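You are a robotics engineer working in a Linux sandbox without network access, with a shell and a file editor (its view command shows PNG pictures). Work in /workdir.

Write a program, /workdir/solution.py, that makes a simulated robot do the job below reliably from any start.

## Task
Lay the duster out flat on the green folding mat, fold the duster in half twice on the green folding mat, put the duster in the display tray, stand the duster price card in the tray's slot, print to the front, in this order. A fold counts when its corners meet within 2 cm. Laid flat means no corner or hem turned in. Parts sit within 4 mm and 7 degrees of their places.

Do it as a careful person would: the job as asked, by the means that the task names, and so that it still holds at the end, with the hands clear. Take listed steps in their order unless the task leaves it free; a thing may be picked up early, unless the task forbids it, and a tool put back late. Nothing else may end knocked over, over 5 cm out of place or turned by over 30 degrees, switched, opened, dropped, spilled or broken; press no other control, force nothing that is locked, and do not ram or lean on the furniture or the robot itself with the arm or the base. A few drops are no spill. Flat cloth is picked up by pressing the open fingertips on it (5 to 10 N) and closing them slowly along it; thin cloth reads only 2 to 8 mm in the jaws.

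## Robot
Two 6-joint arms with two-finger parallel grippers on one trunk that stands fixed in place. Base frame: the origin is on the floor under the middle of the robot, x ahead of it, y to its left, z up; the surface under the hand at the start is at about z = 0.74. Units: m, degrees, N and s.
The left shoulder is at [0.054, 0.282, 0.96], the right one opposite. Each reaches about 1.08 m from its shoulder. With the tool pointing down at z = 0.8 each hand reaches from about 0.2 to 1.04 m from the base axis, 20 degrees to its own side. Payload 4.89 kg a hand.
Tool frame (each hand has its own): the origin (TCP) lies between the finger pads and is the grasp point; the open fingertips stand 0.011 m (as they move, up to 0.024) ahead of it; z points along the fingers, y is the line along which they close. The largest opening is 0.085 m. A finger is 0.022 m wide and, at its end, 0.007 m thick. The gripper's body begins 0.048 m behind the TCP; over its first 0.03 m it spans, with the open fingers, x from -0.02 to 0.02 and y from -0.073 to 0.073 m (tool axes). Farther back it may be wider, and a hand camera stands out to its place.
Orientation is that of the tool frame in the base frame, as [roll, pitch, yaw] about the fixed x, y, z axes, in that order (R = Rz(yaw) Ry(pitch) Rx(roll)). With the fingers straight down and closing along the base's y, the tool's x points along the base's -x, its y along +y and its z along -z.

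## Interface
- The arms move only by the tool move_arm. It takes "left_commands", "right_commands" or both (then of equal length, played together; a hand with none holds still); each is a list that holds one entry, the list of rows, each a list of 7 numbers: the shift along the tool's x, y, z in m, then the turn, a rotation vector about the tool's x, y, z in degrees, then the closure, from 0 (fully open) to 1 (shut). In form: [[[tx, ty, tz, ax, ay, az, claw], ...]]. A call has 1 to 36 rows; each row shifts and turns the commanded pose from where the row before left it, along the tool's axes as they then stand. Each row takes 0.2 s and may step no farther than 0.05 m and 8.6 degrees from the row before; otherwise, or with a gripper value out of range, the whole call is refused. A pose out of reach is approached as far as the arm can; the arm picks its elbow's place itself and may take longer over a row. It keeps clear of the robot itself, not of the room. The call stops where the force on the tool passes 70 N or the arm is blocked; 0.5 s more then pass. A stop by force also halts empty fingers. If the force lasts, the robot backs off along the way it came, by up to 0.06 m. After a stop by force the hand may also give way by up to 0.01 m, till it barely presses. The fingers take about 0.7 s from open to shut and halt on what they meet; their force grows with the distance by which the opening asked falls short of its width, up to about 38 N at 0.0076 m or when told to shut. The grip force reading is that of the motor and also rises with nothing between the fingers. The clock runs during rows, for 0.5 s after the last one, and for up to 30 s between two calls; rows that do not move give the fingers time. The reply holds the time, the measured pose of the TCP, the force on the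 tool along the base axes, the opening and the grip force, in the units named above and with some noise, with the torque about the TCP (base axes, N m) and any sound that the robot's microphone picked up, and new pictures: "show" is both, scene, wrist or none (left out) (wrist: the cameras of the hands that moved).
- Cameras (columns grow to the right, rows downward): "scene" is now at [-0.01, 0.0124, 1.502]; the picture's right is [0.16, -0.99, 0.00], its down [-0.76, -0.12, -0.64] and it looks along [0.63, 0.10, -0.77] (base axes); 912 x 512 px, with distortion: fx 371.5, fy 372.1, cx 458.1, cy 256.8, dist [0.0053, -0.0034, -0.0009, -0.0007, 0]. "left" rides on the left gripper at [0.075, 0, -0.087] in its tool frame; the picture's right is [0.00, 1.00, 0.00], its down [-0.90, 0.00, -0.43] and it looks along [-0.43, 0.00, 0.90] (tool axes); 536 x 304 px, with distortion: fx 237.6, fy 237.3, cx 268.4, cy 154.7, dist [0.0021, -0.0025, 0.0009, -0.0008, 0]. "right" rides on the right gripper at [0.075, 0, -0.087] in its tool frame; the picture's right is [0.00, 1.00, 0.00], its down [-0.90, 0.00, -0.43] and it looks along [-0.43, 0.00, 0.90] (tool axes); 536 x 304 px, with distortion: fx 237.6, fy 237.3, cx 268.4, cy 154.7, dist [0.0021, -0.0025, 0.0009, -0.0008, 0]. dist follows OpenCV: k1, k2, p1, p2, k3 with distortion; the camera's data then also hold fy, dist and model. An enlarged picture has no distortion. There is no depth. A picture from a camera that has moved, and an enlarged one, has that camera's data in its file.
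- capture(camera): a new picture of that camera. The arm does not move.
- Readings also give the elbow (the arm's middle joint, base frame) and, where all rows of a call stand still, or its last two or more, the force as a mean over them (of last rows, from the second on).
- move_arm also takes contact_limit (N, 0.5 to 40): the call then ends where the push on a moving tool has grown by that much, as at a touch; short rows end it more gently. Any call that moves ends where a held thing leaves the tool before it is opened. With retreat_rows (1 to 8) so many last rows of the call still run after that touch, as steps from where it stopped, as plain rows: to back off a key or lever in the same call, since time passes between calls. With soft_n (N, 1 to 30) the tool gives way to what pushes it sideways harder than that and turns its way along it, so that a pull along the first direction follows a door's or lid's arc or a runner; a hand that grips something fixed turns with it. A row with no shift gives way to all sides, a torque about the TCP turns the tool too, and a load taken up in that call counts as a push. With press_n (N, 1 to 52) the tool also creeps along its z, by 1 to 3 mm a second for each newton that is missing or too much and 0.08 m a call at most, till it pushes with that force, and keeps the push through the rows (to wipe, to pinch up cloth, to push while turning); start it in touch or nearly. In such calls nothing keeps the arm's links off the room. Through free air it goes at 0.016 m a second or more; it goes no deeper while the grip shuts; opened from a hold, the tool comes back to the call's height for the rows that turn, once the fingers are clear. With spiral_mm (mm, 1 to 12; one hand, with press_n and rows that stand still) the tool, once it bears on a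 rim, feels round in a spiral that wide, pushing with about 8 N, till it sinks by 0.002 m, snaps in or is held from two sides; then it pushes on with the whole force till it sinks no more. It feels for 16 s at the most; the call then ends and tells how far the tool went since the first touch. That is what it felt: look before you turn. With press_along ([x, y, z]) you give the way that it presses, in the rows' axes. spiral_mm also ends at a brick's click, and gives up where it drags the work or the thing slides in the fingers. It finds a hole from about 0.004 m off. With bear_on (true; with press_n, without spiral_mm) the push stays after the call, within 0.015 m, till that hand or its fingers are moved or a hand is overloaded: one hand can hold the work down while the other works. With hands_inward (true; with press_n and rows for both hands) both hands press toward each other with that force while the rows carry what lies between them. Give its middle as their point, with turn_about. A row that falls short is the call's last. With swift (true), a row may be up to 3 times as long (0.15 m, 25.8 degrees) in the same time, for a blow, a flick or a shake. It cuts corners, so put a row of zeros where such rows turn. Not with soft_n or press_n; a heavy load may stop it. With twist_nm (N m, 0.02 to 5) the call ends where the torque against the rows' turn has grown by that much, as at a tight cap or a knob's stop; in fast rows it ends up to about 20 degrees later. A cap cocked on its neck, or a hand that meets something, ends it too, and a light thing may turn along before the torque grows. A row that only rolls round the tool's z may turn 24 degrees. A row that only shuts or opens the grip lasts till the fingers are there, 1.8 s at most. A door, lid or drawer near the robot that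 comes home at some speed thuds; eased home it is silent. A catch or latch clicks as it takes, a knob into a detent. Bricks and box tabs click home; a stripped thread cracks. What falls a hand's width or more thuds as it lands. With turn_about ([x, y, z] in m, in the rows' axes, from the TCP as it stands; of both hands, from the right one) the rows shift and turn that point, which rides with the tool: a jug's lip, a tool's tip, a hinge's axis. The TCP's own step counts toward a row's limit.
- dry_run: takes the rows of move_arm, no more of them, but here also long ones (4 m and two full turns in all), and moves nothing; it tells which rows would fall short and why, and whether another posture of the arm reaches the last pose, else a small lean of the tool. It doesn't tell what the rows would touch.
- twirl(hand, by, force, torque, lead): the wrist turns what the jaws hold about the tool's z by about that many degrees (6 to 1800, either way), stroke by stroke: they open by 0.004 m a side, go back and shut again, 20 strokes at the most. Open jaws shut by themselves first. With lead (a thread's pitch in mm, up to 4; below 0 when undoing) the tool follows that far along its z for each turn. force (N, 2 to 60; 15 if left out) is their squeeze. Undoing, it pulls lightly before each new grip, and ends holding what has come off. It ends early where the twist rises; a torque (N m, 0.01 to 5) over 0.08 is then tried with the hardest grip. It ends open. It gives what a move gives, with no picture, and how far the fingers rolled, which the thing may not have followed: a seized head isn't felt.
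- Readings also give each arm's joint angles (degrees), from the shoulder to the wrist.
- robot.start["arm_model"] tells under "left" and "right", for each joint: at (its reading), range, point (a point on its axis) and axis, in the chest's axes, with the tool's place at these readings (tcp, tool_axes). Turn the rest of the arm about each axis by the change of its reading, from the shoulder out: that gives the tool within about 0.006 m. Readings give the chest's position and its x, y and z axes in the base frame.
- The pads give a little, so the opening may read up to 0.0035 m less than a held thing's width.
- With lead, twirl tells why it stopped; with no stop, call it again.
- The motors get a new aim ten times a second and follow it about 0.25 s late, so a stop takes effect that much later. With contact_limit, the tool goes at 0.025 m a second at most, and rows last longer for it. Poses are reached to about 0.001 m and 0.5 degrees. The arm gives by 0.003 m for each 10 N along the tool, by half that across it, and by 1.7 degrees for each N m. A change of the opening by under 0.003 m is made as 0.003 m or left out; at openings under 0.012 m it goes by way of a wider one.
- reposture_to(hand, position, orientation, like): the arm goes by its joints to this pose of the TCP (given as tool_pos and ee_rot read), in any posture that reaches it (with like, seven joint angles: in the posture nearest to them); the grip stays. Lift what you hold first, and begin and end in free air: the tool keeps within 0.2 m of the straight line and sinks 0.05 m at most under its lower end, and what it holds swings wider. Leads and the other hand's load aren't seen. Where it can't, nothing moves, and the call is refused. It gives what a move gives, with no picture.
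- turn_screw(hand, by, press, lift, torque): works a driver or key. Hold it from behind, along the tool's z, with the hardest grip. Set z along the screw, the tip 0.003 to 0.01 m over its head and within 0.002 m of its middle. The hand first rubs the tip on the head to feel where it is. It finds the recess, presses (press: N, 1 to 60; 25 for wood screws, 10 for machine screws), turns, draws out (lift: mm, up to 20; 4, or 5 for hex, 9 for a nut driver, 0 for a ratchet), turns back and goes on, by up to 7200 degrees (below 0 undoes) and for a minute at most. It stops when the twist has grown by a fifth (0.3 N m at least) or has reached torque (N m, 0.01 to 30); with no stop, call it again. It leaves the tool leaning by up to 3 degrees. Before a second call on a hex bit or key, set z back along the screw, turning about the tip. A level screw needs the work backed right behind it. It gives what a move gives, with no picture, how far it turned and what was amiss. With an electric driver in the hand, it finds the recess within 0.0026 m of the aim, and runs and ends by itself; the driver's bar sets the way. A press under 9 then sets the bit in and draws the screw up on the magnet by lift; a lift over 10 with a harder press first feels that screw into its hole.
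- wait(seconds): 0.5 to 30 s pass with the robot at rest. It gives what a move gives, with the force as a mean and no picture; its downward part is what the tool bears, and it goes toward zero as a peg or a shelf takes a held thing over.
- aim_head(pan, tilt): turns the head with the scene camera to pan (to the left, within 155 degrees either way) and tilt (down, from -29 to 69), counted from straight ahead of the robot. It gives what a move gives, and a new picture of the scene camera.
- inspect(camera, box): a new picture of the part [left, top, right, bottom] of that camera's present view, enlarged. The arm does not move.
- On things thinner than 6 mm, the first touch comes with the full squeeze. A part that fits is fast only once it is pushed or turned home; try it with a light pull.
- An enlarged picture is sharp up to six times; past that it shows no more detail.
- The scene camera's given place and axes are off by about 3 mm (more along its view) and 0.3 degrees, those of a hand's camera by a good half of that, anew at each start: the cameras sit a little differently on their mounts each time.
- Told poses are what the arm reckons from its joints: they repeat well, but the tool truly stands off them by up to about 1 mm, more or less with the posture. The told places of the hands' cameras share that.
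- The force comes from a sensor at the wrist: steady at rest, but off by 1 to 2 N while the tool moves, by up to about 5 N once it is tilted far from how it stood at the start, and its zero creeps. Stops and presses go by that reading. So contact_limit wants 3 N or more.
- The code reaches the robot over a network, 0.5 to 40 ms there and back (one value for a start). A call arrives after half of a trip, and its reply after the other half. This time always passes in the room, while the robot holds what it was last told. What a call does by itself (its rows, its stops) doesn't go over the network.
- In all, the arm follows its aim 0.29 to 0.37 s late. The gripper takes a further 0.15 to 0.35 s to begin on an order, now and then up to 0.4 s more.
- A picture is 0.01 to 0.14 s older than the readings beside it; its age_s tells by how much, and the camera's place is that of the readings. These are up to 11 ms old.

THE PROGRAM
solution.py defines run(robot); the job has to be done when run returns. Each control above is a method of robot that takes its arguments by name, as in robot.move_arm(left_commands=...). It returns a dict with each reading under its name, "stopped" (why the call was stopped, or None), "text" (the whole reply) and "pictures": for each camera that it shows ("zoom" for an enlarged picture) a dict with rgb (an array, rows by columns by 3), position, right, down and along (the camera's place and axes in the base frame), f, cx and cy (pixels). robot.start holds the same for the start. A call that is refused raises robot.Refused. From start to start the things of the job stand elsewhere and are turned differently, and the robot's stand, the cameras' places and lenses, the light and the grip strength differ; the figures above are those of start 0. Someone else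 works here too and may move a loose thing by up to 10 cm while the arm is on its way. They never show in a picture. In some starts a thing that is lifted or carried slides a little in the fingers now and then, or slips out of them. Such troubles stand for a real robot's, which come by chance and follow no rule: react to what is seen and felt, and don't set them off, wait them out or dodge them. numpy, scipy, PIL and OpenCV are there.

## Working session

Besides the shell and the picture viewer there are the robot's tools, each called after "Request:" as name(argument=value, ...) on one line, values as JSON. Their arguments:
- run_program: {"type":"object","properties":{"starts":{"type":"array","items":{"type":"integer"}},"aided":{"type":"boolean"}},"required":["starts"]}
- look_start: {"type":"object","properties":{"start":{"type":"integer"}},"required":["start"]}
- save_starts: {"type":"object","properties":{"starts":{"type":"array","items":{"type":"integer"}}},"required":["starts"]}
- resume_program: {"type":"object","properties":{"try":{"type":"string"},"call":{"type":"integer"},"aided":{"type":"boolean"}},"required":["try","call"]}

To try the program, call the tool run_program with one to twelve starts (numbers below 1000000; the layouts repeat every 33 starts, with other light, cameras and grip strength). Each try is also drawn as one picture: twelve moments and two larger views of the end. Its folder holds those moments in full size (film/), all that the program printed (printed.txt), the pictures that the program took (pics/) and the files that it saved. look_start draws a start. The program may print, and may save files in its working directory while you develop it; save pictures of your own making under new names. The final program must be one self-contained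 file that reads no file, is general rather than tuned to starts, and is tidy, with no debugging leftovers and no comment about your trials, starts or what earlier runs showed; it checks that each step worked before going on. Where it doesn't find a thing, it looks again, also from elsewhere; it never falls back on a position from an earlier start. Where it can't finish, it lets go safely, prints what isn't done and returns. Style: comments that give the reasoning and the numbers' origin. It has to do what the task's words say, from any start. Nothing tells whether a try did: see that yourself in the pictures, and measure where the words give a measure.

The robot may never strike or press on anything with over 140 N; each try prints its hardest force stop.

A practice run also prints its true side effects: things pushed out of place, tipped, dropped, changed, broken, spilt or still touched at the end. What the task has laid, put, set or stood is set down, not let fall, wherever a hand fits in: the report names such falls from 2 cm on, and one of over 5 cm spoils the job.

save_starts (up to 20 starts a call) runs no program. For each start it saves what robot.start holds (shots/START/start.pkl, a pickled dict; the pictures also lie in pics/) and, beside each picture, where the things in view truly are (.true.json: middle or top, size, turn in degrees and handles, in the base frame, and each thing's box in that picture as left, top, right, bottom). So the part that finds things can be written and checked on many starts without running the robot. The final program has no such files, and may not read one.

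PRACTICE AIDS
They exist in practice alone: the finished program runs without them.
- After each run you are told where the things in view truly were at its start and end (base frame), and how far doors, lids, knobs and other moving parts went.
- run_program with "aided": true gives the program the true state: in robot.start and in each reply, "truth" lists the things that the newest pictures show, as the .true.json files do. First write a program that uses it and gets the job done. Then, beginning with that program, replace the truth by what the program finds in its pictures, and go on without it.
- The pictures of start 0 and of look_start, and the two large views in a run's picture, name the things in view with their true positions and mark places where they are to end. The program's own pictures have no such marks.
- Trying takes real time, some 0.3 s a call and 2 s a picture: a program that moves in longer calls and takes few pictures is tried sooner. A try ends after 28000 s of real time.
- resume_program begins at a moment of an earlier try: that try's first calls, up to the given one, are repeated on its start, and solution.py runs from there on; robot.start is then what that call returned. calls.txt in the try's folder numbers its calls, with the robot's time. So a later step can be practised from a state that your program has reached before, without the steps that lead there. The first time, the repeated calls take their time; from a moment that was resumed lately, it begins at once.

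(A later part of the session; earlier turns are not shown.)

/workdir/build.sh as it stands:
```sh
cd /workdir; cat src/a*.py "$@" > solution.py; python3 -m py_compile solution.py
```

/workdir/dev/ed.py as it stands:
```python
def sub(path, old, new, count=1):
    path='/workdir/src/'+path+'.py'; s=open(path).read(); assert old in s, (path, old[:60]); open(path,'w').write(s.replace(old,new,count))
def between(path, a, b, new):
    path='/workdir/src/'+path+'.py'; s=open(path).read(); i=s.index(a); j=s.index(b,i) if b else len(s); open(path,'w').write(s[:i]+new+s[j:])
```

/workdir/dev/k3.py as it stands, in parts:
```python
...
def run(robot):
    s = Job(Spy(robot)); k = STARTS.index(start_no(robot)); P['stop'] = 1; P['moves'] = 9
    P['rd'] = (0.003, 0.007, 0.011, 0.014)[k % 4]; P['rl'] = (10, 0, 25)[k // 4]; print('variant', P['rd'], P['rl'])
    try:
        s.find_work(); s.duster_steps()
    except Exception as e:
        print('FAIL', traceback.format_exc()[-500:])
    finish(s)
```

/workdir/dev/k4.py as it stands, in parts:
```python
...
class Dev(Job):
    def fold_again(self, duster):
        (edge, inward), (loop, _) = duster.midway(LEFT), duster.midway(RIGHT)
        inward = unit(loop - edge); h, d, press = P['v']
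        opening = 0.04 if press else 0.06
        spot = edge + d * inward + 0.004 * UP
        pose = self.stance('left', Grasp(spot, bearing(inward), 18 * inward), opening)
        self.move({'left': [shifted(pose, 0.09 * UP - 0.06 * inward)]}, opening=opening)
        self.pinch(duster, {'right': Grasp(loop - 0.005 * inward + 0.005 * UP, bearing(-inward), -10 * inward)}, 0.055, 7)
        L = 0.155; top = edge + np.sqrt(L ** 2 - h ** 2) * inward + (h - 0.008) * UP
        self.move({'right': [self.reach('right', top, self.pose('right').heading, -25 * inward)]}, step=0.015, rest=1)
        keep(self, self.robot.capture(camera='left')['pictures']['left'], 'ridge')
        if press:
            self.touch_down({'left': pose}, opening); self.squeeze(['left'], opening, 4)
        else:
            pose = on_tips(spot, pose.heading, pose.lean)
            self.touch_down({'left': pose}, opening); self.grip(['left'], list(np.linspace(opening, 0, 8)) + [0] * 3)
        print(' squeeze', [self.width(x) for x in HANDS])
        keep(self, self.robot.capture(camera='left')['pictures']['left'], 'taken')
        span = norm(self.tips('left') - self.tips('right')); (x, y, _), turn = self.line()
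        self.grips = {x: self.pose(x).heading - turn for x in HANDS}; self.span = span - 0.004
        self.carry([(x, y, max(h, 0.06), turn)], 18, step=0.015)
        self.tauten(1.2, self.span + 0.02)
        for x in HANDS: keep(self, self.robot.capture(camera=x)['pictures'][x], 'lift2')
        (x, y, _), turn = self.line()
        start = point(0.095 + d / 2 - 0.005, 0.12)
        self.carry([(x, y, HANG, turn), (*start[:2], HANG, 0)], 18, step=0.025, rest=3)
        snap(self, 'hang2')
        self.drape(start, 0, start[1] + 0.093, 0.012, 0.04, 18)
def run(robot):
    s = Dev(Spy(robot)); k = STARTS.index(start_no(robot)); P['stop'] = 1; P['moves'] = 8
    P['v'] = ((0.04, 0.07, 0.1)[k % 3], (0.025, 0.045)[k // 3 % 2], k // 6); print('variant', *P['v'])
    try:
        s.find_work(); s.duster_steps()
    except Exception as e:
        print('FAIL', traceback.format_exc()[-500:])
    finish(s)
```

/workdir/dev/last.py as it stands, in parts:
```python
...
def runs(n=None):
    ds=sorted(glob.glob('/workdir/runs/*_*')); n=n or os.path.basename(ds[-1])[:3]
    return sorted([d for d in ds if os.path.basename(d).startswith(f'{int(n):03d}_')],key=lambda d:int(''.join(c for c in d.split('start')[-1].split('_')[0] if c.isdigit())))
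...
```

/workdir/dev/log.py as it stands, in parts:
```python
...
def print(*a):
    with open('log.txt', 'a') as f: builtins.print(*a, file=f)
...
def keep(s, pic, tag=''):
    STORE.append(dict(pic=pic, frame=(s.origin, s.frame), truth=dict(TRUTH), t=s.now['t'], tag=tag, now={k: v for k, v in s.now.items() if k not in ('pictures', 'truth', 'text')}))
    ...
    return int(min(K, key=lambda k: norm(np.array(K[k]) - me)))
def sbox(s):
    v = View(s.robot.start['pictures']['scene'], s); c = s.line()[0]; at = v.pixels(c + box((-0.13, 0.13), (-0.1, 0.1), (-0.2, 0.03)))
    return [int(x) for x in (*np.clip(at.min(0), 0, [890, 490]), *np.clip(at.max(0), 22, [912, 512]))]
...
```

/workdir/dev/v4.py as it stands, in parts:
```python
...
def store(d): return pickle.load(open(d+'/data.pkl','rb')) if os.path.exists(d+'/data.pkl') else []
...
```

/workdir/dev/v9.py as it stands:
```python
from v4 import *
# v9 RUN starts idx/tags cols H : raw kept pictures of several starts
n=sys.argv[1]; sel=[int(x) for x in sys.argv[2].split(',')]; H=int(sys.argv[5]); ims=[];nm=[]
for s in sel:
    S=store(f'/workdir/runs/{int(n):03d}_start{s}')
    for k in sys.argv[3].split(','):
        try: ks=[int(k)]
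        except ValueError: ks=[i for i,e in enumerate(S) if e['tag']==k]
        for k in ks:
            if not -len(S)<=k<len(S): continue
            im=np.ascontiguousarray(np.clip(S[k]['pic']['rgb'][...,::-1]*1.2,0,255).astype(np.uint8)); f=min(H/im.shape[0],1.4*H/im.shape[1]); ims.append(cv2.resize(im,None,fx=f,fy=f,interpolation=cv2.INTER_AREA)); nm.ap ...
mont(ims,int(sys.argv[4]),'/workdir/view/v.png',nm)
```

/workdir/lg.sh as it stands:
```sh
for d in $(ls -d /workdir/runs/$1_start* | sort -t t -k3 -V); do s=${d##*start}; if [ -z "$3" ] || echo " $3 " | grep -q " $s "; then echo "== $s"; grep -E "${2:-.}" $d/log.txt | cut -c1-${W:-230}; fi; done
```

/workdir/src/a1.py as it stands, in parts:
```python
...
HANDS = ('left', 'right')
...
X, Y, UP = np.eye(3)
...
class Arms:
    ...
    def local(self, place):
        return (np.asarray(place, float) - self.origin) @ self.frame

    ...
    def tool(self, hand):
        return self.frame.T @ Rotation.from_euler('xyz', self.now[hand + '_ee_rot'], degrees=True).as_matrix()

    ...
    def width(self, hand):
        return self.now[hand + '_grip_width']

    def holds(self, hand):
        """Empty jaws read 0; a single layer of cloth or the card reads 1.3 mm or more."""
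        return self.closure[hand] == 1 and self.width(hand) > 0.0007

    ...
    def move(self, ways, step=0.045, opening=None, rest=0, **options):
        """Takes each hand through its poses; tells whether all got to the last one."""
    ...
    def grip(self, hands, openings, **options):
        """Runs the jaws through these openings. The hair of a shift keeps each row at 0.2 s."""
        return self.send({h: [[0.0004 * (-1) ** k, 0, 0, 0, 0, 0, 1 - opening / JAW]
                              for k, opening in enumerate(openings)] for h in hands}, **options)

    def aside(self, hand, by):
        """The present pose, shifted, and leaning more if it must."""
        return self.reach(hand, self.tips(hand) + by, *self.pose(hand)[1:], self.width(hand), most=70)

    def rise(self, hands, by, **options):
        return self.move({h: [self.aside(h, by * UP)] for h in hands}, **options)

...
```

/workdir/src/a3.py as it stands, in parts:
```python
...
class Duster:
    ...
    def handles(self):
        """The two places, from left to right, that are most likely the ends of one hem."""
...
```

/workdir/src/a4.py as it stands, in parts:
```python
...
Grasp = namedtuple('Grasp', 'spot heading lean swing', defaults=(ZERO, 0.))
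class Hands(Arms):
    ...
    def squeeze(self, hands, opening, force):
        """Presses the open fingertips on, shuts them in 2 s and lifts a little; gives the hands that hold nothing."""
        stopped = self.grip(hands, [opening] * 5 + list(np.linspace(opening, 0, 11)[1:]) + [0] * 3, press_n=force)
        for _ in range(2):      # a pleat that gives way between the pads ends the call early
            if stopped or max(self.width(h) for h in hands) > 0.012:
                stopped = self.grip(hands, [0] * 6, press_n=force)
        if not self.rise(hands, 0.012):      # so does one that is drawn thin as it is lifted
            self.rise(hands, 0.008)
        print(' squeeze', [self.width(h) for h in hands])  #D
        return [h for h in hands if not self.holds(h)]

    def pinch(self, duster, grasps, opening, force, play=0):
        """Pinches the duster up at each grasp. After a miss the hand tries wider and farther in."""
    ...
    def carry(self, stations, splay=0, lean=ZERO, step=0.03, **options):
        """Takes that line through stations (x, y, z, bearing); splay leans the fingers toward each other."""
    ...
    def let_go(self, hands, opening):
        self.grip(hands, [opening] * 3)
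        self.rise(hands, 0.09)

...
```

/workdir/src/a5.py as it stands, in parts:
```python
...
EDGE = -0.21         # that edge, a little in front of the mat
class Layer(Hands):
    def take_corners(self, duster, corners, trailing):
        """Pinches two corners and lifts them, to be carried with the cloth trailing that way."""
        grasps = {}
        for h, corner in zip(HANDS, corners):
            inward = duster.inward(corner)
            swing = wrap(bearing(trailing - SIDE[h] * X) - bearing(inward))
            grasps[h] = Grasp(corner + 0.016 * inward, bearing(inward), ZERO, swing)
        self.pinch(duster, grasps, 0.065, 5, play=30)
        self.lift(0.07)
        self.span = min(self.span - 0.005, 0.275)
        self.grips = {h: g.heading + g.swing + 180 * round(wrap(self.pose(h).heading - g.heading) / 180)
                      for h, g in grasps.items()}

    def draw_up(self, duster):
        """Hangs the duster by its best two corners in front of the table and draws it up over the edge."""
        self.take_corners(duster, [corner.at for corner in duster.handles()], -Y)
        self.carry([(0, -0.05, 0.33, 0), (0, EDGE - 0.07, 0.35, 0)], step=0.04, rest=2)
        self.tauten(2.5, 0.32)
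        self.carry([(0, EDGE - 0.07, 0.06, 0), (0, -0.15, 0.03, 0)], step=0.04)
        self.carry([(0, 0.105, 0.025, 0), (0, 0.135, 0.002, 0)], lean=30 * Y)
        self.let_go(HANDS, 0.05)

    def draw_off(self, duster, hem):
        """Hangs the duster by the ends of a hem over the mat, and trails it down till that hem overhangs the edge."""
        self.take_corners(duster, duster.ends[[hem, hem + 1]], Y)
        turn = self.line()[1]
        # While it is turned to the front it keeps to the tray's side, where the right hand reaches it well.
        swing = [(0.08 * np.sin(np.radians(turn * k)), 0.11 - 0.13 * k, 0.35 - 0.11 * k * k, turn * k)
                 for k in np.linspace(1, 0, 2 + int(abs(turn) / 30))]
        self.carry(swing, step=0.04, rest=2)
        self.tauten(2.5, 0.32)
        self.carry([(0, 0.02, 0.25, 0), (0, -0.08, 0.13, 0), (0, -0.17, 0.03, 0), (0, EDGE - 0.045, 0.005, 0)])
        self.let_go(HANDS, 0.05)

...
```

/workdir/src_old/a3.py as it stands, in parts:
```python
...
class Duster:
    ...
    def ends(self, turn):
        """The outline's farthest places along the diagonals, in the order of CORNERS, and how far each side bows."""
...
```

```bash
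cd /workdir/dev; cat > t15.py <<'E'
from ed import *
sub('a5', "def take_corners(self, duster, corners, trailing):", "def take_corners(self, duster, corners, trailing, depth, opening):")
sub('a5', "Grasp(corner + 0.016 * inward,", "Grasp(corner + depth * inward,")
sub('a5', "self.pinch(duster, grasps, 0.065, 5, play=30)", "self.pinch(duster, grasps, opening, 6, play=30)")
sub('a5', "duster.handles()], -Y)", "duster.handles()], -Y, 0.016, 0.065)")
sub('a5', "duster.ends[[hem, hem + 1]], Y)", "duster.ends[[hem, hem + 1]], Y, 0.027, 0.055)")
sub('a5', "0.11 - 0.13 * k, 0.35 - 0.11 * k * k, turn * k)", "0.14 - 0.16 * k, 0.34 - 0.1 * k * k, turn * k)")
sub('a5', "        self.carry([(0, 0.02, 0.25, 0), (0, -0.08, 0.13, 0), (0, -0.17, 0.03, 0), (0, EDGE - 0.045, 0.005, 0)])",
"""        keep(self, self.robot.inspect(camera='scene', box=self.sbox(0.2, 0.36))['pictures']['zoom'], 'hang0')  #D
        self.carry([(0, y, z, 0) for y, z in ((0.11, 0.31), (0, 0.272), (-0.09, 0.2), (-0.18, 0.08), (EDGE - 0.05, 0.005))])""")
sub('a4', "return [h for h in hands if not self.holds(h)]", "return [h for h in hands if self.width(h) < 0.0014]")
sub('a4', """        self.grip(hands, [opening] * 3)
        self.rise(hands, 0.09)""", """        self.grip(hands, [opening] * 3)
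        self.move({h: [self.aside(h, by * UP - 0.03 * self.tool(h)[:, 2]) for by in (0, 0.06)] for h in hands})""")
E
python3 t15.py
sed -i 's/^def sbox(s):/def sbox(s, w=0.13, d=0.2):/; s/box((-0.13, 0.13), (-0.1, 0.1), (-0.2, 0.03))/box((-w, w), (-0.1, 0.1), (-d, 0.03))/' log.py
python3 - <<'E'
s=open('/workdir/dev/k4.py').read()
s=s.replace("h, d, press = P['v']\n        opening = 0.04 if press else 0.06\n        spot = edge + d * inward + 0.004 * UP","z, d, ro, roll = P['v']; h = 0.04; press = 0\n        opening = 0.05\n        spot = edge + d * inward + z * UP")
s=s.replace("-10 * inward)}, 0.055, 7)","-10 * inward)}, ro, 7)").replace("0.012, 0.04, 18)","0.012, 0.025, 18, roll)")
s=s.replace("P['v'] = ((0.04, 0.07, 0.1)[k % 3], (0.025, 0.045)[k // 3 % 2], k // 6)","P['v'] = ((0.004, 0.007, 0.01)[k % 3], (0.014, 0.025)[k // 3 % 2], (0.055, 0.07)[k // 6], (30, 50)[k % 2])").replace("P['moves'] = 8","P['moves'] = 9").replace("print('variant', *P['v'])","print('variant', P['v'])")
open('/workdir/dev/k4.py','w').write(s)
E
cd ..; sh build.sh dev/log.py dev/k4.py
```

```text
(no output)
```

Request:
run_program(starts=[0,264,297,26,330,33,66,99,132,165,198,231], aided=true)

```text
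start 0: the program ran to its end; ended at 106 s after 48 calls; force stops 0; side effects: du duster is still touched; picture: runs/047_start0/film.png
truly, at the start (base frame, m): duster middle [0.859, 0.192, 0.759], its own corners [[0.842, 0.275, 0.743], [0.771, 0.186, 0.743], [0.803, 0.039, 0.743], [0.993, 0.248, 0.743]], 41% lying open; green folding mat top [0.776, 0.206, 0.742], turned -135.0 degrees; tray top [0.497, 0.005, 0.744], turned -135.0 degrees; duster price card middle [0.64, -0.088, 0.782], turned -139.0 degrees; card stand middle [0.641, -0.089, 0.752], turned -139.0 degrees; display tray middle [0.502, 0.001, 0.765], turned -135.0 degrees
truly, at the end (base frame, m): duster middle [0.679, 0.298, 0.729], its own corners [[0.738, 0.471, 0.661], [0.523, 0.245, 0.641], [0.64, 0.114, 0.743], [0.889, 0.283, 0.743]], 65% lying open; green folding mat top [0.776, 0.206, 0.742], turned -135.0 degrees; tray top [0.497, 0.005, 0.744], turned -135.0 degrees; duster price card middle [0.64, -0.088, 0.782], turned -139.0 degrees; price ticket middle [0.981, 0.447, 0.808], turned -135.0 degrees; travel bottle middle [0.893, 0.493, 0.793], turned -163.0 degrees; display tray middle [0.502, 0.001, 0.765], turned -135.0 degrees; card stand middle [0.641, -0.089, 0.752], turned -139.0 degrees; counter rack middle [1.172, 0.56, 0.79], turned -135.0 degrees

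start 264: the program ran to its end; ended at 126 s after 52 calls; force stops 0; side effects: none; picture: runs/047_start264/film.png
truly, at the start (base frame, m): duster middle [0.859, 0.192, 0.759], its own corners [[0.842, 0.275, 0.743], [0.771, 0.186, 0.743], [0.803, 0.039, 0.743], [0.993, 0.248, 0.743]], 41% lying open; green folding mat top [0.776, 0.206, 0.742], turned -135.0 degrees; tray top [0.497, 0.005, 0.744], turned -135.0 degrees; duster price card middle [0.64, -0.088, 0.782], turned -139.0 degrees; card stand middle [0.641, -0.089, 0.752], turned -139.0 degrees; display tray middle [0.502, 0.001, 0.765], turned -135.0 degrees
truly, at the end (base frame, m): duster middle [0.668, 0.299, 0.721], its own corners [[0.748, 0.473, 0.664], [0.532, 0.266, 0.599], [0.611, 0.102, 0.746], [0.875, 0.269, 0.744]], 68% lying open; green folding mat top [0.776, 0.206, 0.742], turned -135.0 degrees; tray top [0.497, 0.005, 0.744], turned -135.0 degrees; duster price card middle [0.64, -0.088, 0.782], turned -139.0 degrees; display tray middle [0.502, 0.001, 0.765], turned -135.0 degrees; travel bottle middle [0.893, 0.493, 0.793], turned -163.0 degrees; card stand middle [0.641, -0.089, 0.752], turned -139.0 degrees; price ticket middle [0.981, 0.447, 0.808], turned -135.0 degrees; counter rack middle [1.172, 0.56, 0.79], turned -135.0 degrees

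start 297: the program ran to its end; ended at 95 s after 44 calls; force stops 0; side effects: du duster is still touched; picture: runs/047_start297/film.png
truly, at the start (base frame, m): duster middle [0.859, 0.192, 0.759], its own corners [[0.842, 0.275, 0.743], [0.771, 0.186, 0.743], [0.803, 0.039, 0.743], [0.993, 0.248, 0.743]], 41% lying open; green folding mat top [0.776, 0.206, 0.742], turned -135.0 degrees; tray top [0.497, 0.005, 0.744], turned -135.0 degrees; duster price card middle [0.64, -0.088, 0.782], turned -139.0 degrees; card stand middle [0.641, -0.089, 0.752], turned -139.0 degrees; display tray middle [0.502, 0.001, 0.765], turned -135.0 degrees
truly, at the end (base frame, m): duster middle [0.67, 0.293, 0.728], its own corners [[0.728, 0.451, 0.643], [0.515, 0.225, 0.643], [0.628, 0.132, 0.743], [0.877, 0.293, 0.743]], 59% lying open; green folding mat top [0.776, 0.206, 0.742], turned -135.0 degrees; tray top [0.497, 0.005, 0.744], turned -135.0 degrees; duster price card middle [0.64, -0.088, 0.782], turned -139.0 degrees; travel bottle middle [0.893, 0.493, 0.793], turned -163.0 degrees; price ticket middle [0.981, 0.447, 0.808], turned -135.0 degrees; display tray middle [0.502, 0.001, 0.765], turned -135.0 degrees; card stand middle [0.641, -0.089, 0.752], turned -139.0 degrees; counter rack middle [1.172, 0.56, 0.79], turned -135.0 degrees

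start 26: the program ran to its end; ended at 199 s after 106 calls; force stops 0; side effects: none; picture: runs/047_start26/film.png
truly, at the start (base frame, m): duster middle [0.755, 0.239, 0.761], its own corners [[0.753, 0.333, 0.743], [0.669, 0.209, 0.743], [0.69, 0.142, 0.743], [0.894, 0.255, 0.743]], 37% lying open; green folding mat top [0.741, 0.313, 0.742], turned -135.0 degrees; tray top [0.462, 0.111, 0.744], turned -135.0 degrees; duster price card middle [0.616, -0.026, 0.782], turned -139.0 degrees; card stand middle [0.616, -0.026, 0.752], turned -139.0 degrees; display tray middle [0.466, 0.107, 0.765], turned -135.0 degrees; travel bottle middle [0.858, 0.599, 0.793], turned -163.0 degrees; travel bottle middle [0.9, 0.663, 0.793], turned -150.0 degrees; price ticket middle [0.946, 0.553, 0.808], turned -135.0 degrees
truly, at the end (base frame, m): duster middle [0.685, 0.297, 0.76], its own corners [[0.8, 0.319, 0.743], [0.653, 0.252, 0.756], [0.682, 0.438, 0.743], [0.714, 0.309, 0.758]], 27% lying open; green folding mat top [0.741, 0.313, 0.742], turned -135.0 degrees; tray top [0.462, 0.111, 0.744], turned -135.0 degrees; duster price card middle [0.616, -0.026, 0.782], turned -139.0 degrees; display tray middle [0.466, 0.107, 0.765], turned -135.0 degrees; card stand middle [0.616, -0.026, 0.752], turned -139.0 degrees

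start 330: the program ran to its end; ended at 94 s after 46 calls; force stops 0; side effects: du duster is still touched; picture: runs/047_start330/film.png
truly, at the start (base frame, m): duster middle [0.859, 0.192, 0.759], its own corners [[0.842, 0.275, 0.743], [0.771, 0.186, 0.743], [0.803, 0.039, 0.743], [0.993, 0.248, 0.743]], 41% lying open; green folding mat top [0.776, 0.206, 0.742], turned -135.0 degrees; tray top [0.497, 0.005, 0.744], turned -135.0 degrees; duster price card middle [0.64, -0.088, 0.782], turned -139.0 degrees; card stand middle [0.641, -0.089, 0.752], turned -139.0 degrees; display tray middle [0.502, 0.001, 0.765], turned -135.0 degrees
truly, at the end (base frame, m): duster middle [0.678, 0.295, 0.728], its own corners [[0.739, 0.47, 0.662], [0.522, 0.249, 0.633], [0.64, 0.127, 0.762], [0.89, 0.284, 0.744]], 67% lying open; green folding mat top [0.776, 0.206, 0.742], turned -135.0 degrees; tray top [0.497, 0.005, 0.744], turned -135.0 degrees; duster price card middle [0.64, -0.088, 0.782], turned -139.0 degrees; price ticket middle [0.981, 0.447, 0.808], turned -135.0 degrees; travel bottle middle [0.893, 0.493, 0.793], turned -163.0 degrees; display tray middle [0.502, 0.001, 0.765], turned -135.0 degrees; card stand middle [0.641, -0.089, 0.752], turned -139.0 degrees; counter rack middle [1.172, 0.56, 0.79], turned -135.0 degrees

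start 33: the program ran to its end; ended at 100 s after 48 calls; force stops 0; side effects: du duster is still touched; picture: runs/047_start33/film.png
truly, at the start (base frame, m): duster middle [0.859, 0.192, 0.759], its own corners [[0.842, 0.275, 0.743], [0.771, 0.186, 0.743], [0.803, 0.039, 0.743], [0.993, 0.248, 0.743]], 41% lying open; green folding mat top [0.776, 0.206, 0.742], turned -135.0 degrees; tray top [0.497, 0.005, 0.744], turned -135.0 degrees; duster price card middle [0.64, -0.088, 0.782], turned -139.0 degrees; card stand middle [0.641, -0.089, 0.752], turned -139.0 degrees; travel bottle middle [0.893, 0.493, 0.793], turned -163.0 degrees; display tray middle [0.502, 0.001, 0.765], turned -135.0 degrees; price ticket middle [0.981, 0.447, 0.808], turned -135.0 degrees; travel bottle middle [0.936, 0.556, 0.793], turned -150.0 degrees
truly, at the end (base frame, m): duster middle [0.675, 0.292, 0.727], its own corners [[0.731, 0.469, 0.66], [0.517, 0.254, 0.631], [0.653, 0.114, 0.743], [0.886, 0.282, 0.743]], 70% lying open; green folding mat top [0.776, 0.206, 0.742], turned -135.0 degrees; tray top [0.497, 0.005, 0.744], turned -135.0 degrees; duster price card middle [0.64, -0.088, 0.782], turned -139.0 degrees; travel bottle middle [0.893, 0.493, 0.793], turned -163.0 degrees; price ticket middle [0.981, 0.447, 0.808], turned -135.0 degrees; display tray middle [0.502, 0.001, 0.765], turned -135.0 degrees; card stand middle [0.641, -0.089, 0.752], turned -139.0 degrees; counter rack middle [1.172, 0.56, 0.79], turned -135.0 degrees

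start 66: the program ran to its end; ended at 121 s after 48 calls; force stops 0; side effects: du duster is still touched; picture: runs/047_start66/film.png
truly, at the start (base frame, m): duster middle [0.859, 0.192, 0.759], its own corners [[0.842, 0.275, 0.743], [0.771, 0.186, 0.743], [0.803, 0.039, 0.743], [0.993, 0.248, 0.743]], 41% lying open; green folding mat top [0.776, 0.206, 0.742], turned -135.0 degrees; tray top [0.497, 0.005, 0.744], turned -135.0 degrees; duster price card middle [0.64, -0.088, 0.782], turned -139.0 degrees; card stand middle [0.641, -0.089, 0.752], turned -139.0 degrees; display tray middle [0.502, 0.001, 0.765], turned -135.0 degrees; travel bottle middle [0.893, 0.493, 0.793], turned -163.0 degrees; price ticket middle [0.981, 0.447, 0.808], turned -135.0 degrees
truly, at the end (base frame, m): duster middle [0.676, 0.293, 0.726], its own corners [[0.736, 0.471, 0.663], [0.522, 0.262, 0.626], [0.637, 0.084, 0.744], [0.887, 0.282, 0.743]], 73% lying open; green folding mat top [0.776, 0.206, 0.742], turned -135.0 degrees; tray top [0.497, 0.005, 0.744], turned -135.0 degrees; duster price card middle [0.64, -0.088, 0.782], turned -139.0 degrees; display tray middle [0.502, 0.001, 0.765], turned -135.0 degrees; travel bottle middle [0.893, 0.493, 0.793], turned -163.0 degrees; price ticket middle [0.981, 0.447, 0.808], turned -135.0 degrees; card stand middle [0.641, -0.089, 0.752], turned -139.0 degrees; counter rack middle [1.172, 0.56, 0.79], turned -135.0 degrees

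start 99: the program ran to its end; ended at 106 s after 56 calls; force stops 0; side effects: du duster is still touched; picture: runs/047_start99/film.png
truly, at the start (base frame, m): duster middle [0.859, 0.192, 0.759], its own corners [[0.842, 0.275, 0.743], [0.771, 0.186, 0.743], [0.803, 0.039, 0.743], [0.993, 0.248, 0.743]], 41% lying open; green folding mat top [0.776, 0.206, 0.742], turned -135.0 degrees; tray top [0.497, 0.005, 0.744], turned -135.0 degrees; duster price card middle [0.64, -0.088, 0.782], turned -139.0 degrees; card stand middle [0.641, -0.089, 0.752], turned -139.0 degrees; display tray middle [0.502, 0.001, 0.765], turned -135.0 degrees
truly, at the end (base frame, m): duster middle [0.681, 0.306, 0.726], its own corners [[0.745, 0.472, 0.663], [0.532, 0.26, 0.622], [0.653, 0.105, 0.743], [0.853, 0.326, 0.743]], 65% lying open; green folding mat top [0.776, 0.206, 0.742], turned -135.0 degrees; tray top [0.497, 0.005, 0.744], turned -135.0 degrees; duster price card middle [0.64, -0.088, 0.782], turned -139.0 degrees; travel bottle middle [0.893, 0.493, 0.793], turned -163.0 degrees; price ticket middle [0.981, 0.447, 0.808], turned -135.0 degrees; display tray middle [0.502, 0.001, 0.765], turned -135.0 degrees; card stand middle [0.641, -0.089, 0.752], turned -139.0 degrees; price ticket middle [1.103, 0.569, 0.809], turned -135.0 degrees; counter rack middle [1.172, 0.56, 0.79], turned -135.0 degrees

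start 132: the program ran to its end; ended at 102 s after 49 calls; force stops 0; side effects: du duster is still touched; picture: runs/047_start132/film.png
truly, at the start (base frame, m): duster middle [0.859, 0.192, 0.759], its own corners [[0.842, 0.275, 0.743], [0.771, 0.186, 0.743], [0.803, 0.039, 0.743], [0.993, 0.248, 0.743]], 41% lying open; green folding mat top [0.776, 0.206, 0.742], turned -135.0 degrees; tray top [0.497, 0.005, 0.744], turned -135.0 degrees; duster price card middle [0.64, -0.088, 0.782], turned -139.0 degrees; card stand middle [0.641, -0.089, 0.752], turned -139.0 degrees; display tray middle [0.502, 0.001, 0.765], turned -135.0 degrees
truly, at the end (base frame, m): duster middle [0.675, 0.292, 0.726], its own corners [[0.735, 0.471, 0.663], [0.521, 0.26, 0.626], [0.637, 0.083, 0.743], [0.887, 0.28, 0.743]], 73% lying open; green folding mat top [0.776, 0.206, 0.742], turned -135.0 degrees; tray top [0.497, 0.005, 0.744], turned -135.0 degrees; duster price card middle [0.64, -0.088, 0.782], turned -139.0 degrees; display tray middle [0.502, 0.001, 0.765], turned -135.0 degrees; card stand middle [0.641, -0.089, 0.752], turned -139.0 degrees; price ticket middle [0.981, 0.447, 0.808], turned -135.0 degrees; travel bottle middle [0.893, 0.493, 0.793], turned -163.0 degrees; counter rack middle [1.172, 0.56, 0.79], turned -135.0 degrees

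start 165: the program ran to its end; ended at 223 s after 92 calls; force stops 0; side effects: none; picture: runs/047_start165/film.png
truly, at the start (base frame, m): duster middle [0.859, 0.192, 0.759], its own corners [[0.842, 0.275, 0.743], [0.771, 0.186, 0.743], [0.803, 0.039, 0.743], [0.993, 0.248, 0.743]], 41% lying open; green folding mat top [0.776, 0.206, 0.742], turned -135.0 degrees; tray top [0.497, 0.005, 0.744], turned -135.0 degrees; duster price card middle [0.64, -0.088, 0.782], turned -139.0 degrees; card stand middle [0.641, -0.089, 0.752], turned -139.0 degrees; display tray middle [0.502, 0.001, 0.765], turned -135.0 degrees; travel bottle middle [0.893, 0.493, 0.793], turned -163.0 degrees; price ticket middle [0.981, 0.447, 0.808], turned -135.0 degrees; travel bottle middle [0.936, 0.556, 0.793], turned -150.0 degrees
truly, at the end (base frame, m): duster middle [0.755, 0.1, 0.766], its own corners [[0.671, 0.122, 0.743], [0.742, 0.152, 0.743], [0.757, 0.136, 0.743], [0.724, 0.19, 0.743]], 20% lying open; green folding mat top [0.776, 0.206, 0.742], turned -135.0 degrees; tray top [0.497, 0.005, 0.744], turned -135.0 degrees; duster price card middle [0.638, -0.09, 0.782], turned -139.0 degrees; display tray middle [0.502, 0.001, 0.765], turned -135.0 degrees; card stand middle [0.64, -0.089, 0.752], turned -139.0 degrees

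start 198: the program ran to its end; ended at 99 s after 48 calls; force stops 0; side effects: du duster is still touched; picture: runs/047_start198/film.png
truly, at the start (base frame, m): duster middle [0.859, 0.192, 0.759], its own corners [[0.842, 0.275, 0.743], [0.771, 0.186, 0.743], [0.803, 0.039, 0.743], [0.993, 0.248, 0.743]], 41% lying open; green folding mat top [0.776, 0.206, 0.742], turned -135.0 degrees; tray top [0.497, 0.005, 0.744], turned -135.0 degrees; duster price card middle [0.64, -0.088, 0.782], turned -139.0 degrees; card stand middle [0.641, -0.089, 0.752], turned -139.0 degrees; display tray middle [0.502, 0.001, 0.765], turned -135.0 degrees; travel bottle middle [0.893, 0.493, 0.793], turned -163.0 degrees; price ticket middle [0.981, 0.447, 0.808], turned -135.0 degrees; travel bottle middle [0.936, 0.556, 0.793], turned -150.0 degrees
truly, at the end (base frame, m): duster middle [0.676, 0.292, 0.729], its own corners [[0.734, 0.471, 0.663], [0.522, 0.243, 0.637], [0.632, 0.128, 0.743], [0.888, 0.28, 0.743]], 67% lying open; green folding mat top [0.776, 0.206, 0.742], turned -135.0 degrees; tray top [0.497, 0.005, 0.744], turned -135.0 degrees; duster price card middle [0.64, -0.088, 0.782], turned -139.0 degrees; price ticket middle [0.981, 0.447, 0.808], turned -135.0 degrees; travel bottle middle [0.893, 0.493, 0.793], turned -163.0 degrees; display tray middle [0.502, 0.001, 0.765], turned -135.0 degrees; card stand middle [0.641, -0.089, 0.752], turned -139.0 degrees; counter rack middle [1.172, 0.56, 0.79], turned -135.0 degrees

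start 231: the program ran to its end; ended at 94 s after 44 calls; force stops 0; side effects: du duster is still touched; picture: runs/047_start231/film.png
truly, at the start (base frame, m): duster middle [0.859, 0.192, 0.759], its own corners [[0.842, 0.275, 0.743], [0.771, 0.186, 0.743], [0.803, 0.039, 0.743], [0.993, 0.248, 0.743]], 41% lying open; green folding mat top [0.776, 0.206, 0.742], turned -135.0 degrees; tray top [0.497, 0.005, 0.744], turned -135.0 degrees; duster price card middle [0.64, -0.088, 0.782], turned -139.0 degrees; travel bottle middle [0.893, 0.493, 0.793], turned -163.0 degrees; card stand middle [0.641, -0.089, 0.752], turned -139.0 degrees; price ticket middle [0.981, 0.447, 0.808], turned -135.0 degrees; travel bottle middle [0.936, 0.556, 0.793], turned -150.0 degrees; display tray middle [0.502, 0.001, 0.765], turned -135.0 degrees; price ticket middle [1.042, 0.508, 0.808], turned -135.0 degrees; travel bottle middle [0.999, 0.599, 0.793], turned -95.0 degrees
truly, at the end (base frame, m): duster middle [0.674, 0.293, 0.726], its own corners [[0.732, 0.453, 0.65], [0.511, 0.244, 0.639], [0.64, 0.099, 0.748], [0.886, 0.296, 0.743]], 68% lying open; green folding mat top [0.776, 0.206, 0.742], turned -135.0 degrees; tray top [0.497, 0.005, 0.744], turned -135.0 degrees; duster price card middle [0.64, -0.088, 0.782], turned -139.0 degrees; travel bottle middle [0.893, 0.493, 0.793], turned -163.0 degrees; price ticket middle [0.981, 0.447, 0.808], turned -135.0 degrees; display tray middle [0.502, 0.001, 0.765], turned -135.0 degrees; card stand middle [0.641, -0.089, 0.752], turned -139.0 degrees; counter rack middle [1.172, 0.56, 0.79], turned -135.0 degrees
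```

```bash
cd /workdir; python3 dev/sm.py 47; tail -n 14 runs/047_start0/log.txt | cut -c1-200; cd dev; python3 v4.py 47 1,2 6 all 0.0016
```

```text
0: variant(0.004,0.014,0.055,30) 0:N/0.38 UP 1:N/0.91 OFF0 2:N/0.61 PULL END t 106.3 real 322

26: variant(0.004,0.025,0.055,50) 0:N/0.35 UP 1:N/0.78 OFF0 !the duster slipped from the fingers! 2:N/0.25 UP !a hand did not get down to the duster! 3:N/0.25 UP !a hand did not get down to the duster! 4:N/0.25 UP !a hand did not get down to the duster! 5:N/0.25 UP !a hand did not get down to the duster! 6:N/0.25 UP !a hand did not get down to the duster! 7:N/0.25 UP !a hand did not get down to the duster! 8:N/0.25 UP !a hand did not get down to the duster! !the duster is not folded in the tray! END t 198.7 real 481

33: variant(0.01,0.025,0.055,50) 0:N/0.39 UP 1:N/0.95 OFF0 2:N/0.66 PULL END t 99.6 real 300

66: variant(0.004,0.014,0.07,30) 0:N/0.38 UP 1:N/0.86 OFF0 2:N/0.68 PULL END t 120.7 real 369

99: variant(0.007,0.014,0.07,50) 0:N/0.38 UP 1:N/0.88 OFF0 2:N/0.61 PULL END t 106.2 real 316

132: variant(0.01,0.014,0.07,30) 0:N/0.39 UP 1:N/0.88 OFF0 2:N/0.69 PULL END t 101.8 real 319

165: variant(0.004,0.025,0.07,50) 0:N/0.38 UP 1:N/0.89 OFF0 2:N/0.69 PULL 3:0/0.99 STEP0 4:1/0.5[4,7] STEP1 !the duster slipped from the fingers! 5:N/0.21[77,22,63,86] END t 222.3 real 698

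198: variant(0.007,0.025,0.07,30) 0:N/0.38 UP 1:N/0.87 OFF0 2:N/0.62 PULL END t 98.5 real 289

231: variant(0.01,0.025,0.07,50) 0:N/0.39 UP 1:N/0.87 OFF0 2:N/0.63 PULL END t 93.9 real 287

264: variant(0.007,0.014,0.055,50) 0:N/0.39 UP 1:N/0.89 OFF0 2:N/0.65 PULL END t 125.9 real 379

297: variant(0.01,0.014,0.055,30) 0:N/0.38 UP 1:N/0.89 OFF0 2:N/0.55 PULL END t 94.5 real 293

330: variant(0.007,0.025,0.055,30) 0:N/0.39 UP 1:N/0.85 OFF0 2:N/0.66 PULL END t 93.6 real 283

PULL
FAIL e 194, in send
    self.now = self.robot.move_arm(**commands, **options)
               ~~~~~~~~~~~~~~~~~~~^^^^^^^^^^^^^^^^^^^^^^^
  File "solution.py", line 1153, in call
    rep = getattr(s.r, n)(**k); s.calls += 1; TRUTH.update(truth(rep)); return rep
    return self._answer()
           ~~~~~~~~~~~~^^
Refused: the rows must be a list of 1 to 36 entries

END t 106.3 real 322
```

View /workdir/view/v.png

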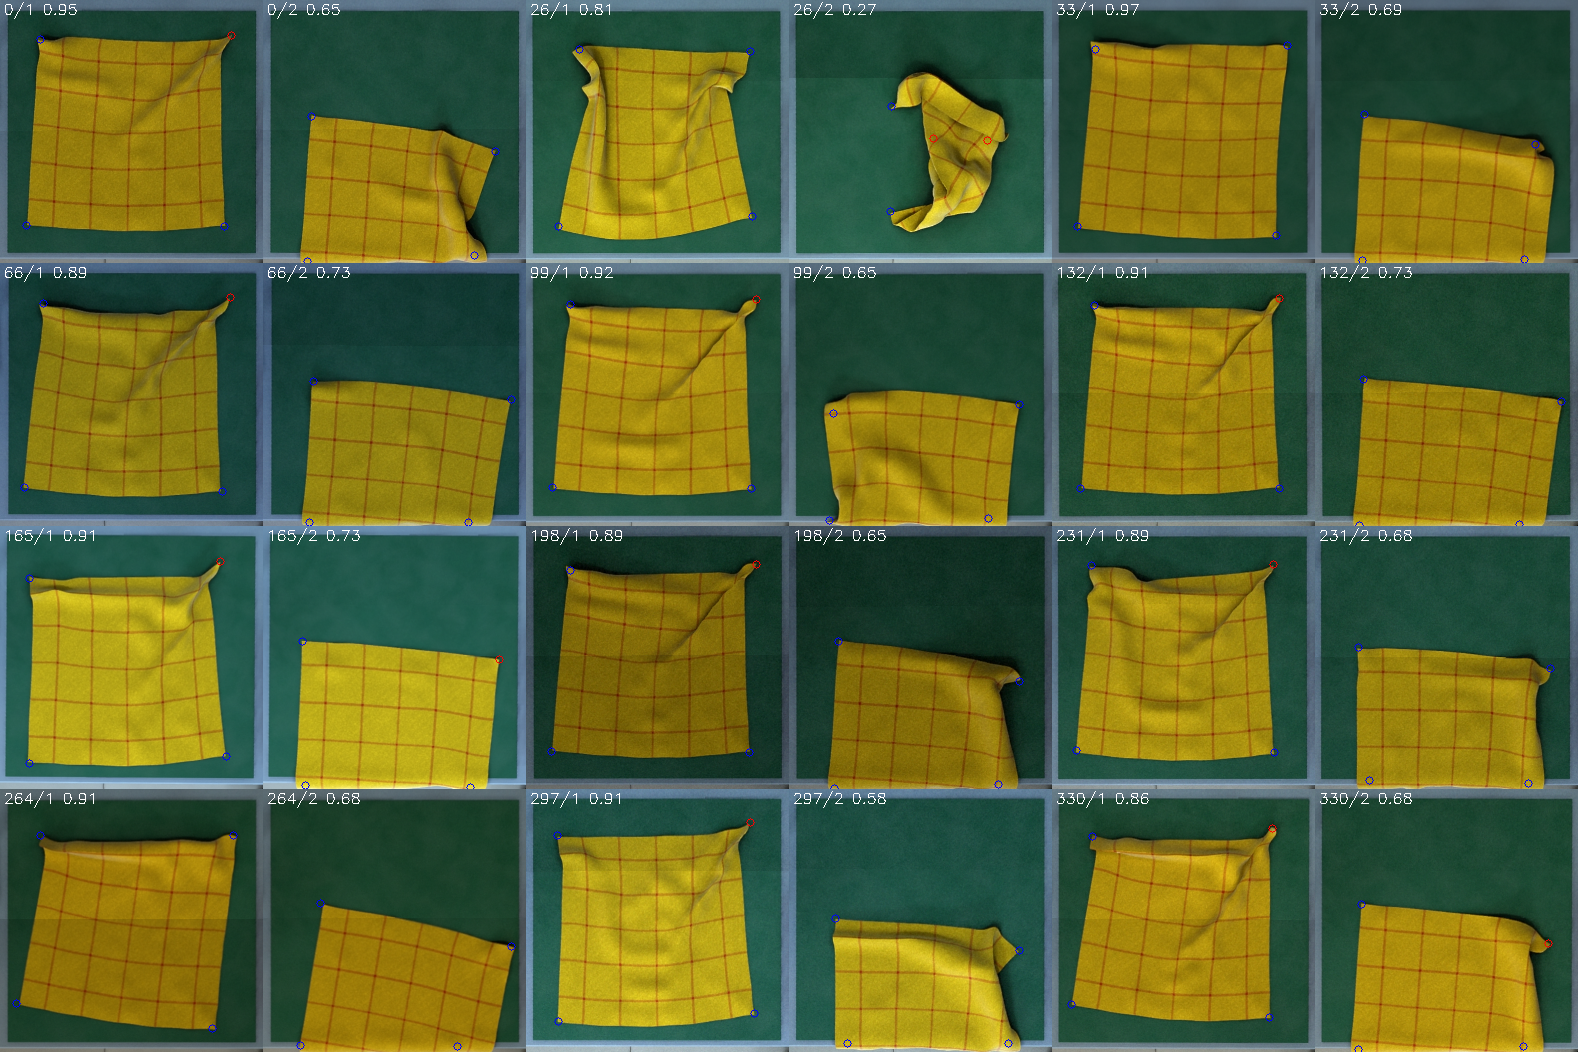

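```bash
cd /workdir/dev; python3 - <<'E'
from v4 import *
for d in runs('47'):
    S=store(d)
    for k,e in enumerate(S):
        if e['tag']=='hang0':
            F=Fr(e['frame']); o=F.local(e['truth']['duster']['own_corners'])
            L,R=(F.local(e['now'][h+'_tool_pos']) for h in HANDS)
            print(d.split('start')[-1],(L*1000).round(),(R*1000).round(),*(o*1000).round().astype(int))
E
sh ../lg.sh 047 'squeeze|OFF|taut|MOVE|stance' | grep -A5 -E "OFF 0|==" | grep -v "^--" | cut -c1-120 | awk '/==/{p=0;print} /OFF/{p=1;next} p' | head -60; python3 v9.py 47 0,33,66,99,132,165,198,231,264,297,330 hang0 6 300
```

```text
0 [-127.  132.  366.] [138. 140. 366.] [-151  117  350] [143 124 313] [158 141  82] [-144  157   78]
26 [-161.  134.  365.] [169. 139. 366.] [-179  119  355] [-102  146   72] [-173  141    1] [-144  196   71]
33 [-128.  131.  366.] [135. 140. 365.] [-147  119  354] [149 122 318] [161 155  89] [-141  165   81]
66 [-128.  132.  365.] [135. 139. 365.] [-147  118  354] [144 121 311] [169 155  90] [-138  155   82]
99 [-124.  131.  366.] [132. 140. 364.] [-138  122  360] [148 114 322] [147 125  83] [-138  120   91]
132 [-127.  131.  367.] [135. 140. 364.] [-150  116  354] [145 132 310] [165 152  88] [-144  158   80]
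165 [-126.  132.  365.] [138. 141. 364.] [-148  116  354] [141 129 312] [162 168  93] [-147  174   84]
198 [-128.  132.  366.] [135. 140. 365.] [-148  117  354] [144 126 311] [165 149  88] [-139  149   81]
231 [-129.  132.  365.] [138. 139. 366.] [-151  128  333] [159 120 333] [165 159  91] [-145  169   87]
264 [-125.  132.  366.] [134. 140. 365.] [-147  119  349] [150 116 311] [184 157 114] [-126  164   77]
297 [-129.  132.  365.] [138. 140. 365.] [-148  121  325] [156 123 319] [158 134  87] [-149  158   88]
330 [-127.  133.  365.] [136. 139. 366.] [-146  119  353] [147 123 316] [163 168  92] [-147  160   84]
== 0
 stance ('left', 42, array([0., 0.])) ('right', 139, array([0., 0.]))
  MOVE stopped in row 1 (right hand): the held thing left the tool; the commanded pose is now the
 squeeze [0.002, 0.0]
 squeeze [0.0025]
 taut 0.5 0.268:4.8 0.267:3.2
== 26
 stance ('left', 34, array([0., 0.])) ('right', 145, array([0., 0.]))
  MOVE stopped in row 1 (right hand): the held thing left the tool; the commanded pose is now the
 squeeze [0.0024, 0.0]
  MOVE stopped in row 1 (right hand): the held thing left the tool; the commanded pose is now the
 squeeze [0.0]
== 33
 stance ('left', 38, array([0., 0.])) ('right', 134, array([0., 0.]))
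  MOVE stopped in row 1 (right hand): the held thing left the tool; the commanded pose is now the
 squeeze [0.0024, 0.0]
 squeeze [0.0032]
 taut 0.6 0.266:4.5 0.265:3.3
== 66
 stance ('left', 40, array([0., 0.])) ('right', 138, array([0., 0.]))
  MOVE stopped in row 1 (right hand): the held thing left the tool; the commanded pose is now the
 squeeze [0.002, 0.0]
 squeeze [0.002]
 taut 0.3 0.266:4.0 0.265:3.3
== 99
 stance ('left', 39, array([0., 0.])) ('right', 140, array([0., 0.]))
  MOVE stopped in row 1 (right hand): the held thing left the tool; the commanded pose is now the
 squeeze [0.0023, 0.0]
 squeeze [0.0028]
 taut 0.7 0.250:1.0 0.242:0.7 0.252:1.5 0.255:2.0 0.259:3.5
== 132
 stance ('left', 39, array([0., 0.])) ('right', 139, array([0., 0.]))
  MOVE stopped in row 1 (right hand): the held thing left the tool; the commanded pose is now the
 squeeze [0.0021, 0.0]
 squeeze [0.0023]
 taut -0.1 0.265:4.6 0.263:2.6
== 165
 stance ('left', 44, array([0., 0.])) ('right', 142, array([0., 0.]))
  MOVE stopped in row 1 (right hand): the held thing left the tool; the commanded pose is now the
 squeeze [0.0023, 0.0]
 squeeze [0.0023]
 taut 0.7 0.257:0.7 0.266:3.4
== 198
 stance ('left', 39, array([0., 0.])) ('right', 139, array([0., 0.]))
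  MOVE stopped in row 1 (right hand): the held thing left the tool; the commanded pose is now the
 squeeze [0.0021, 0.0]
 squeeze [0.0024]
 taut -0.4 0.266:3.4 0.265:2.3
== 231
 stance ('left', 41, array([0., 0.])) ('right', 139, array([0., 0.]))
  MOVE stopped in row 1 (right hand): the held thing left the tool; the commanded pose is now the
 squeeze [0.002, 0.0]
 squeeze [0.0053]
 taut 0.6 0.270:3.3
== 264
 stance ('left', 34, array([0., 0.])) ('right', 131, array([0., 0.]))
  MOVE stopped in row 1 (right hand): the held thing left the tool; the commanded pose is now the
 squeeze [0.0024, 0.0]
 squeeze [0.0013]
 squeeze [0.0029]
```

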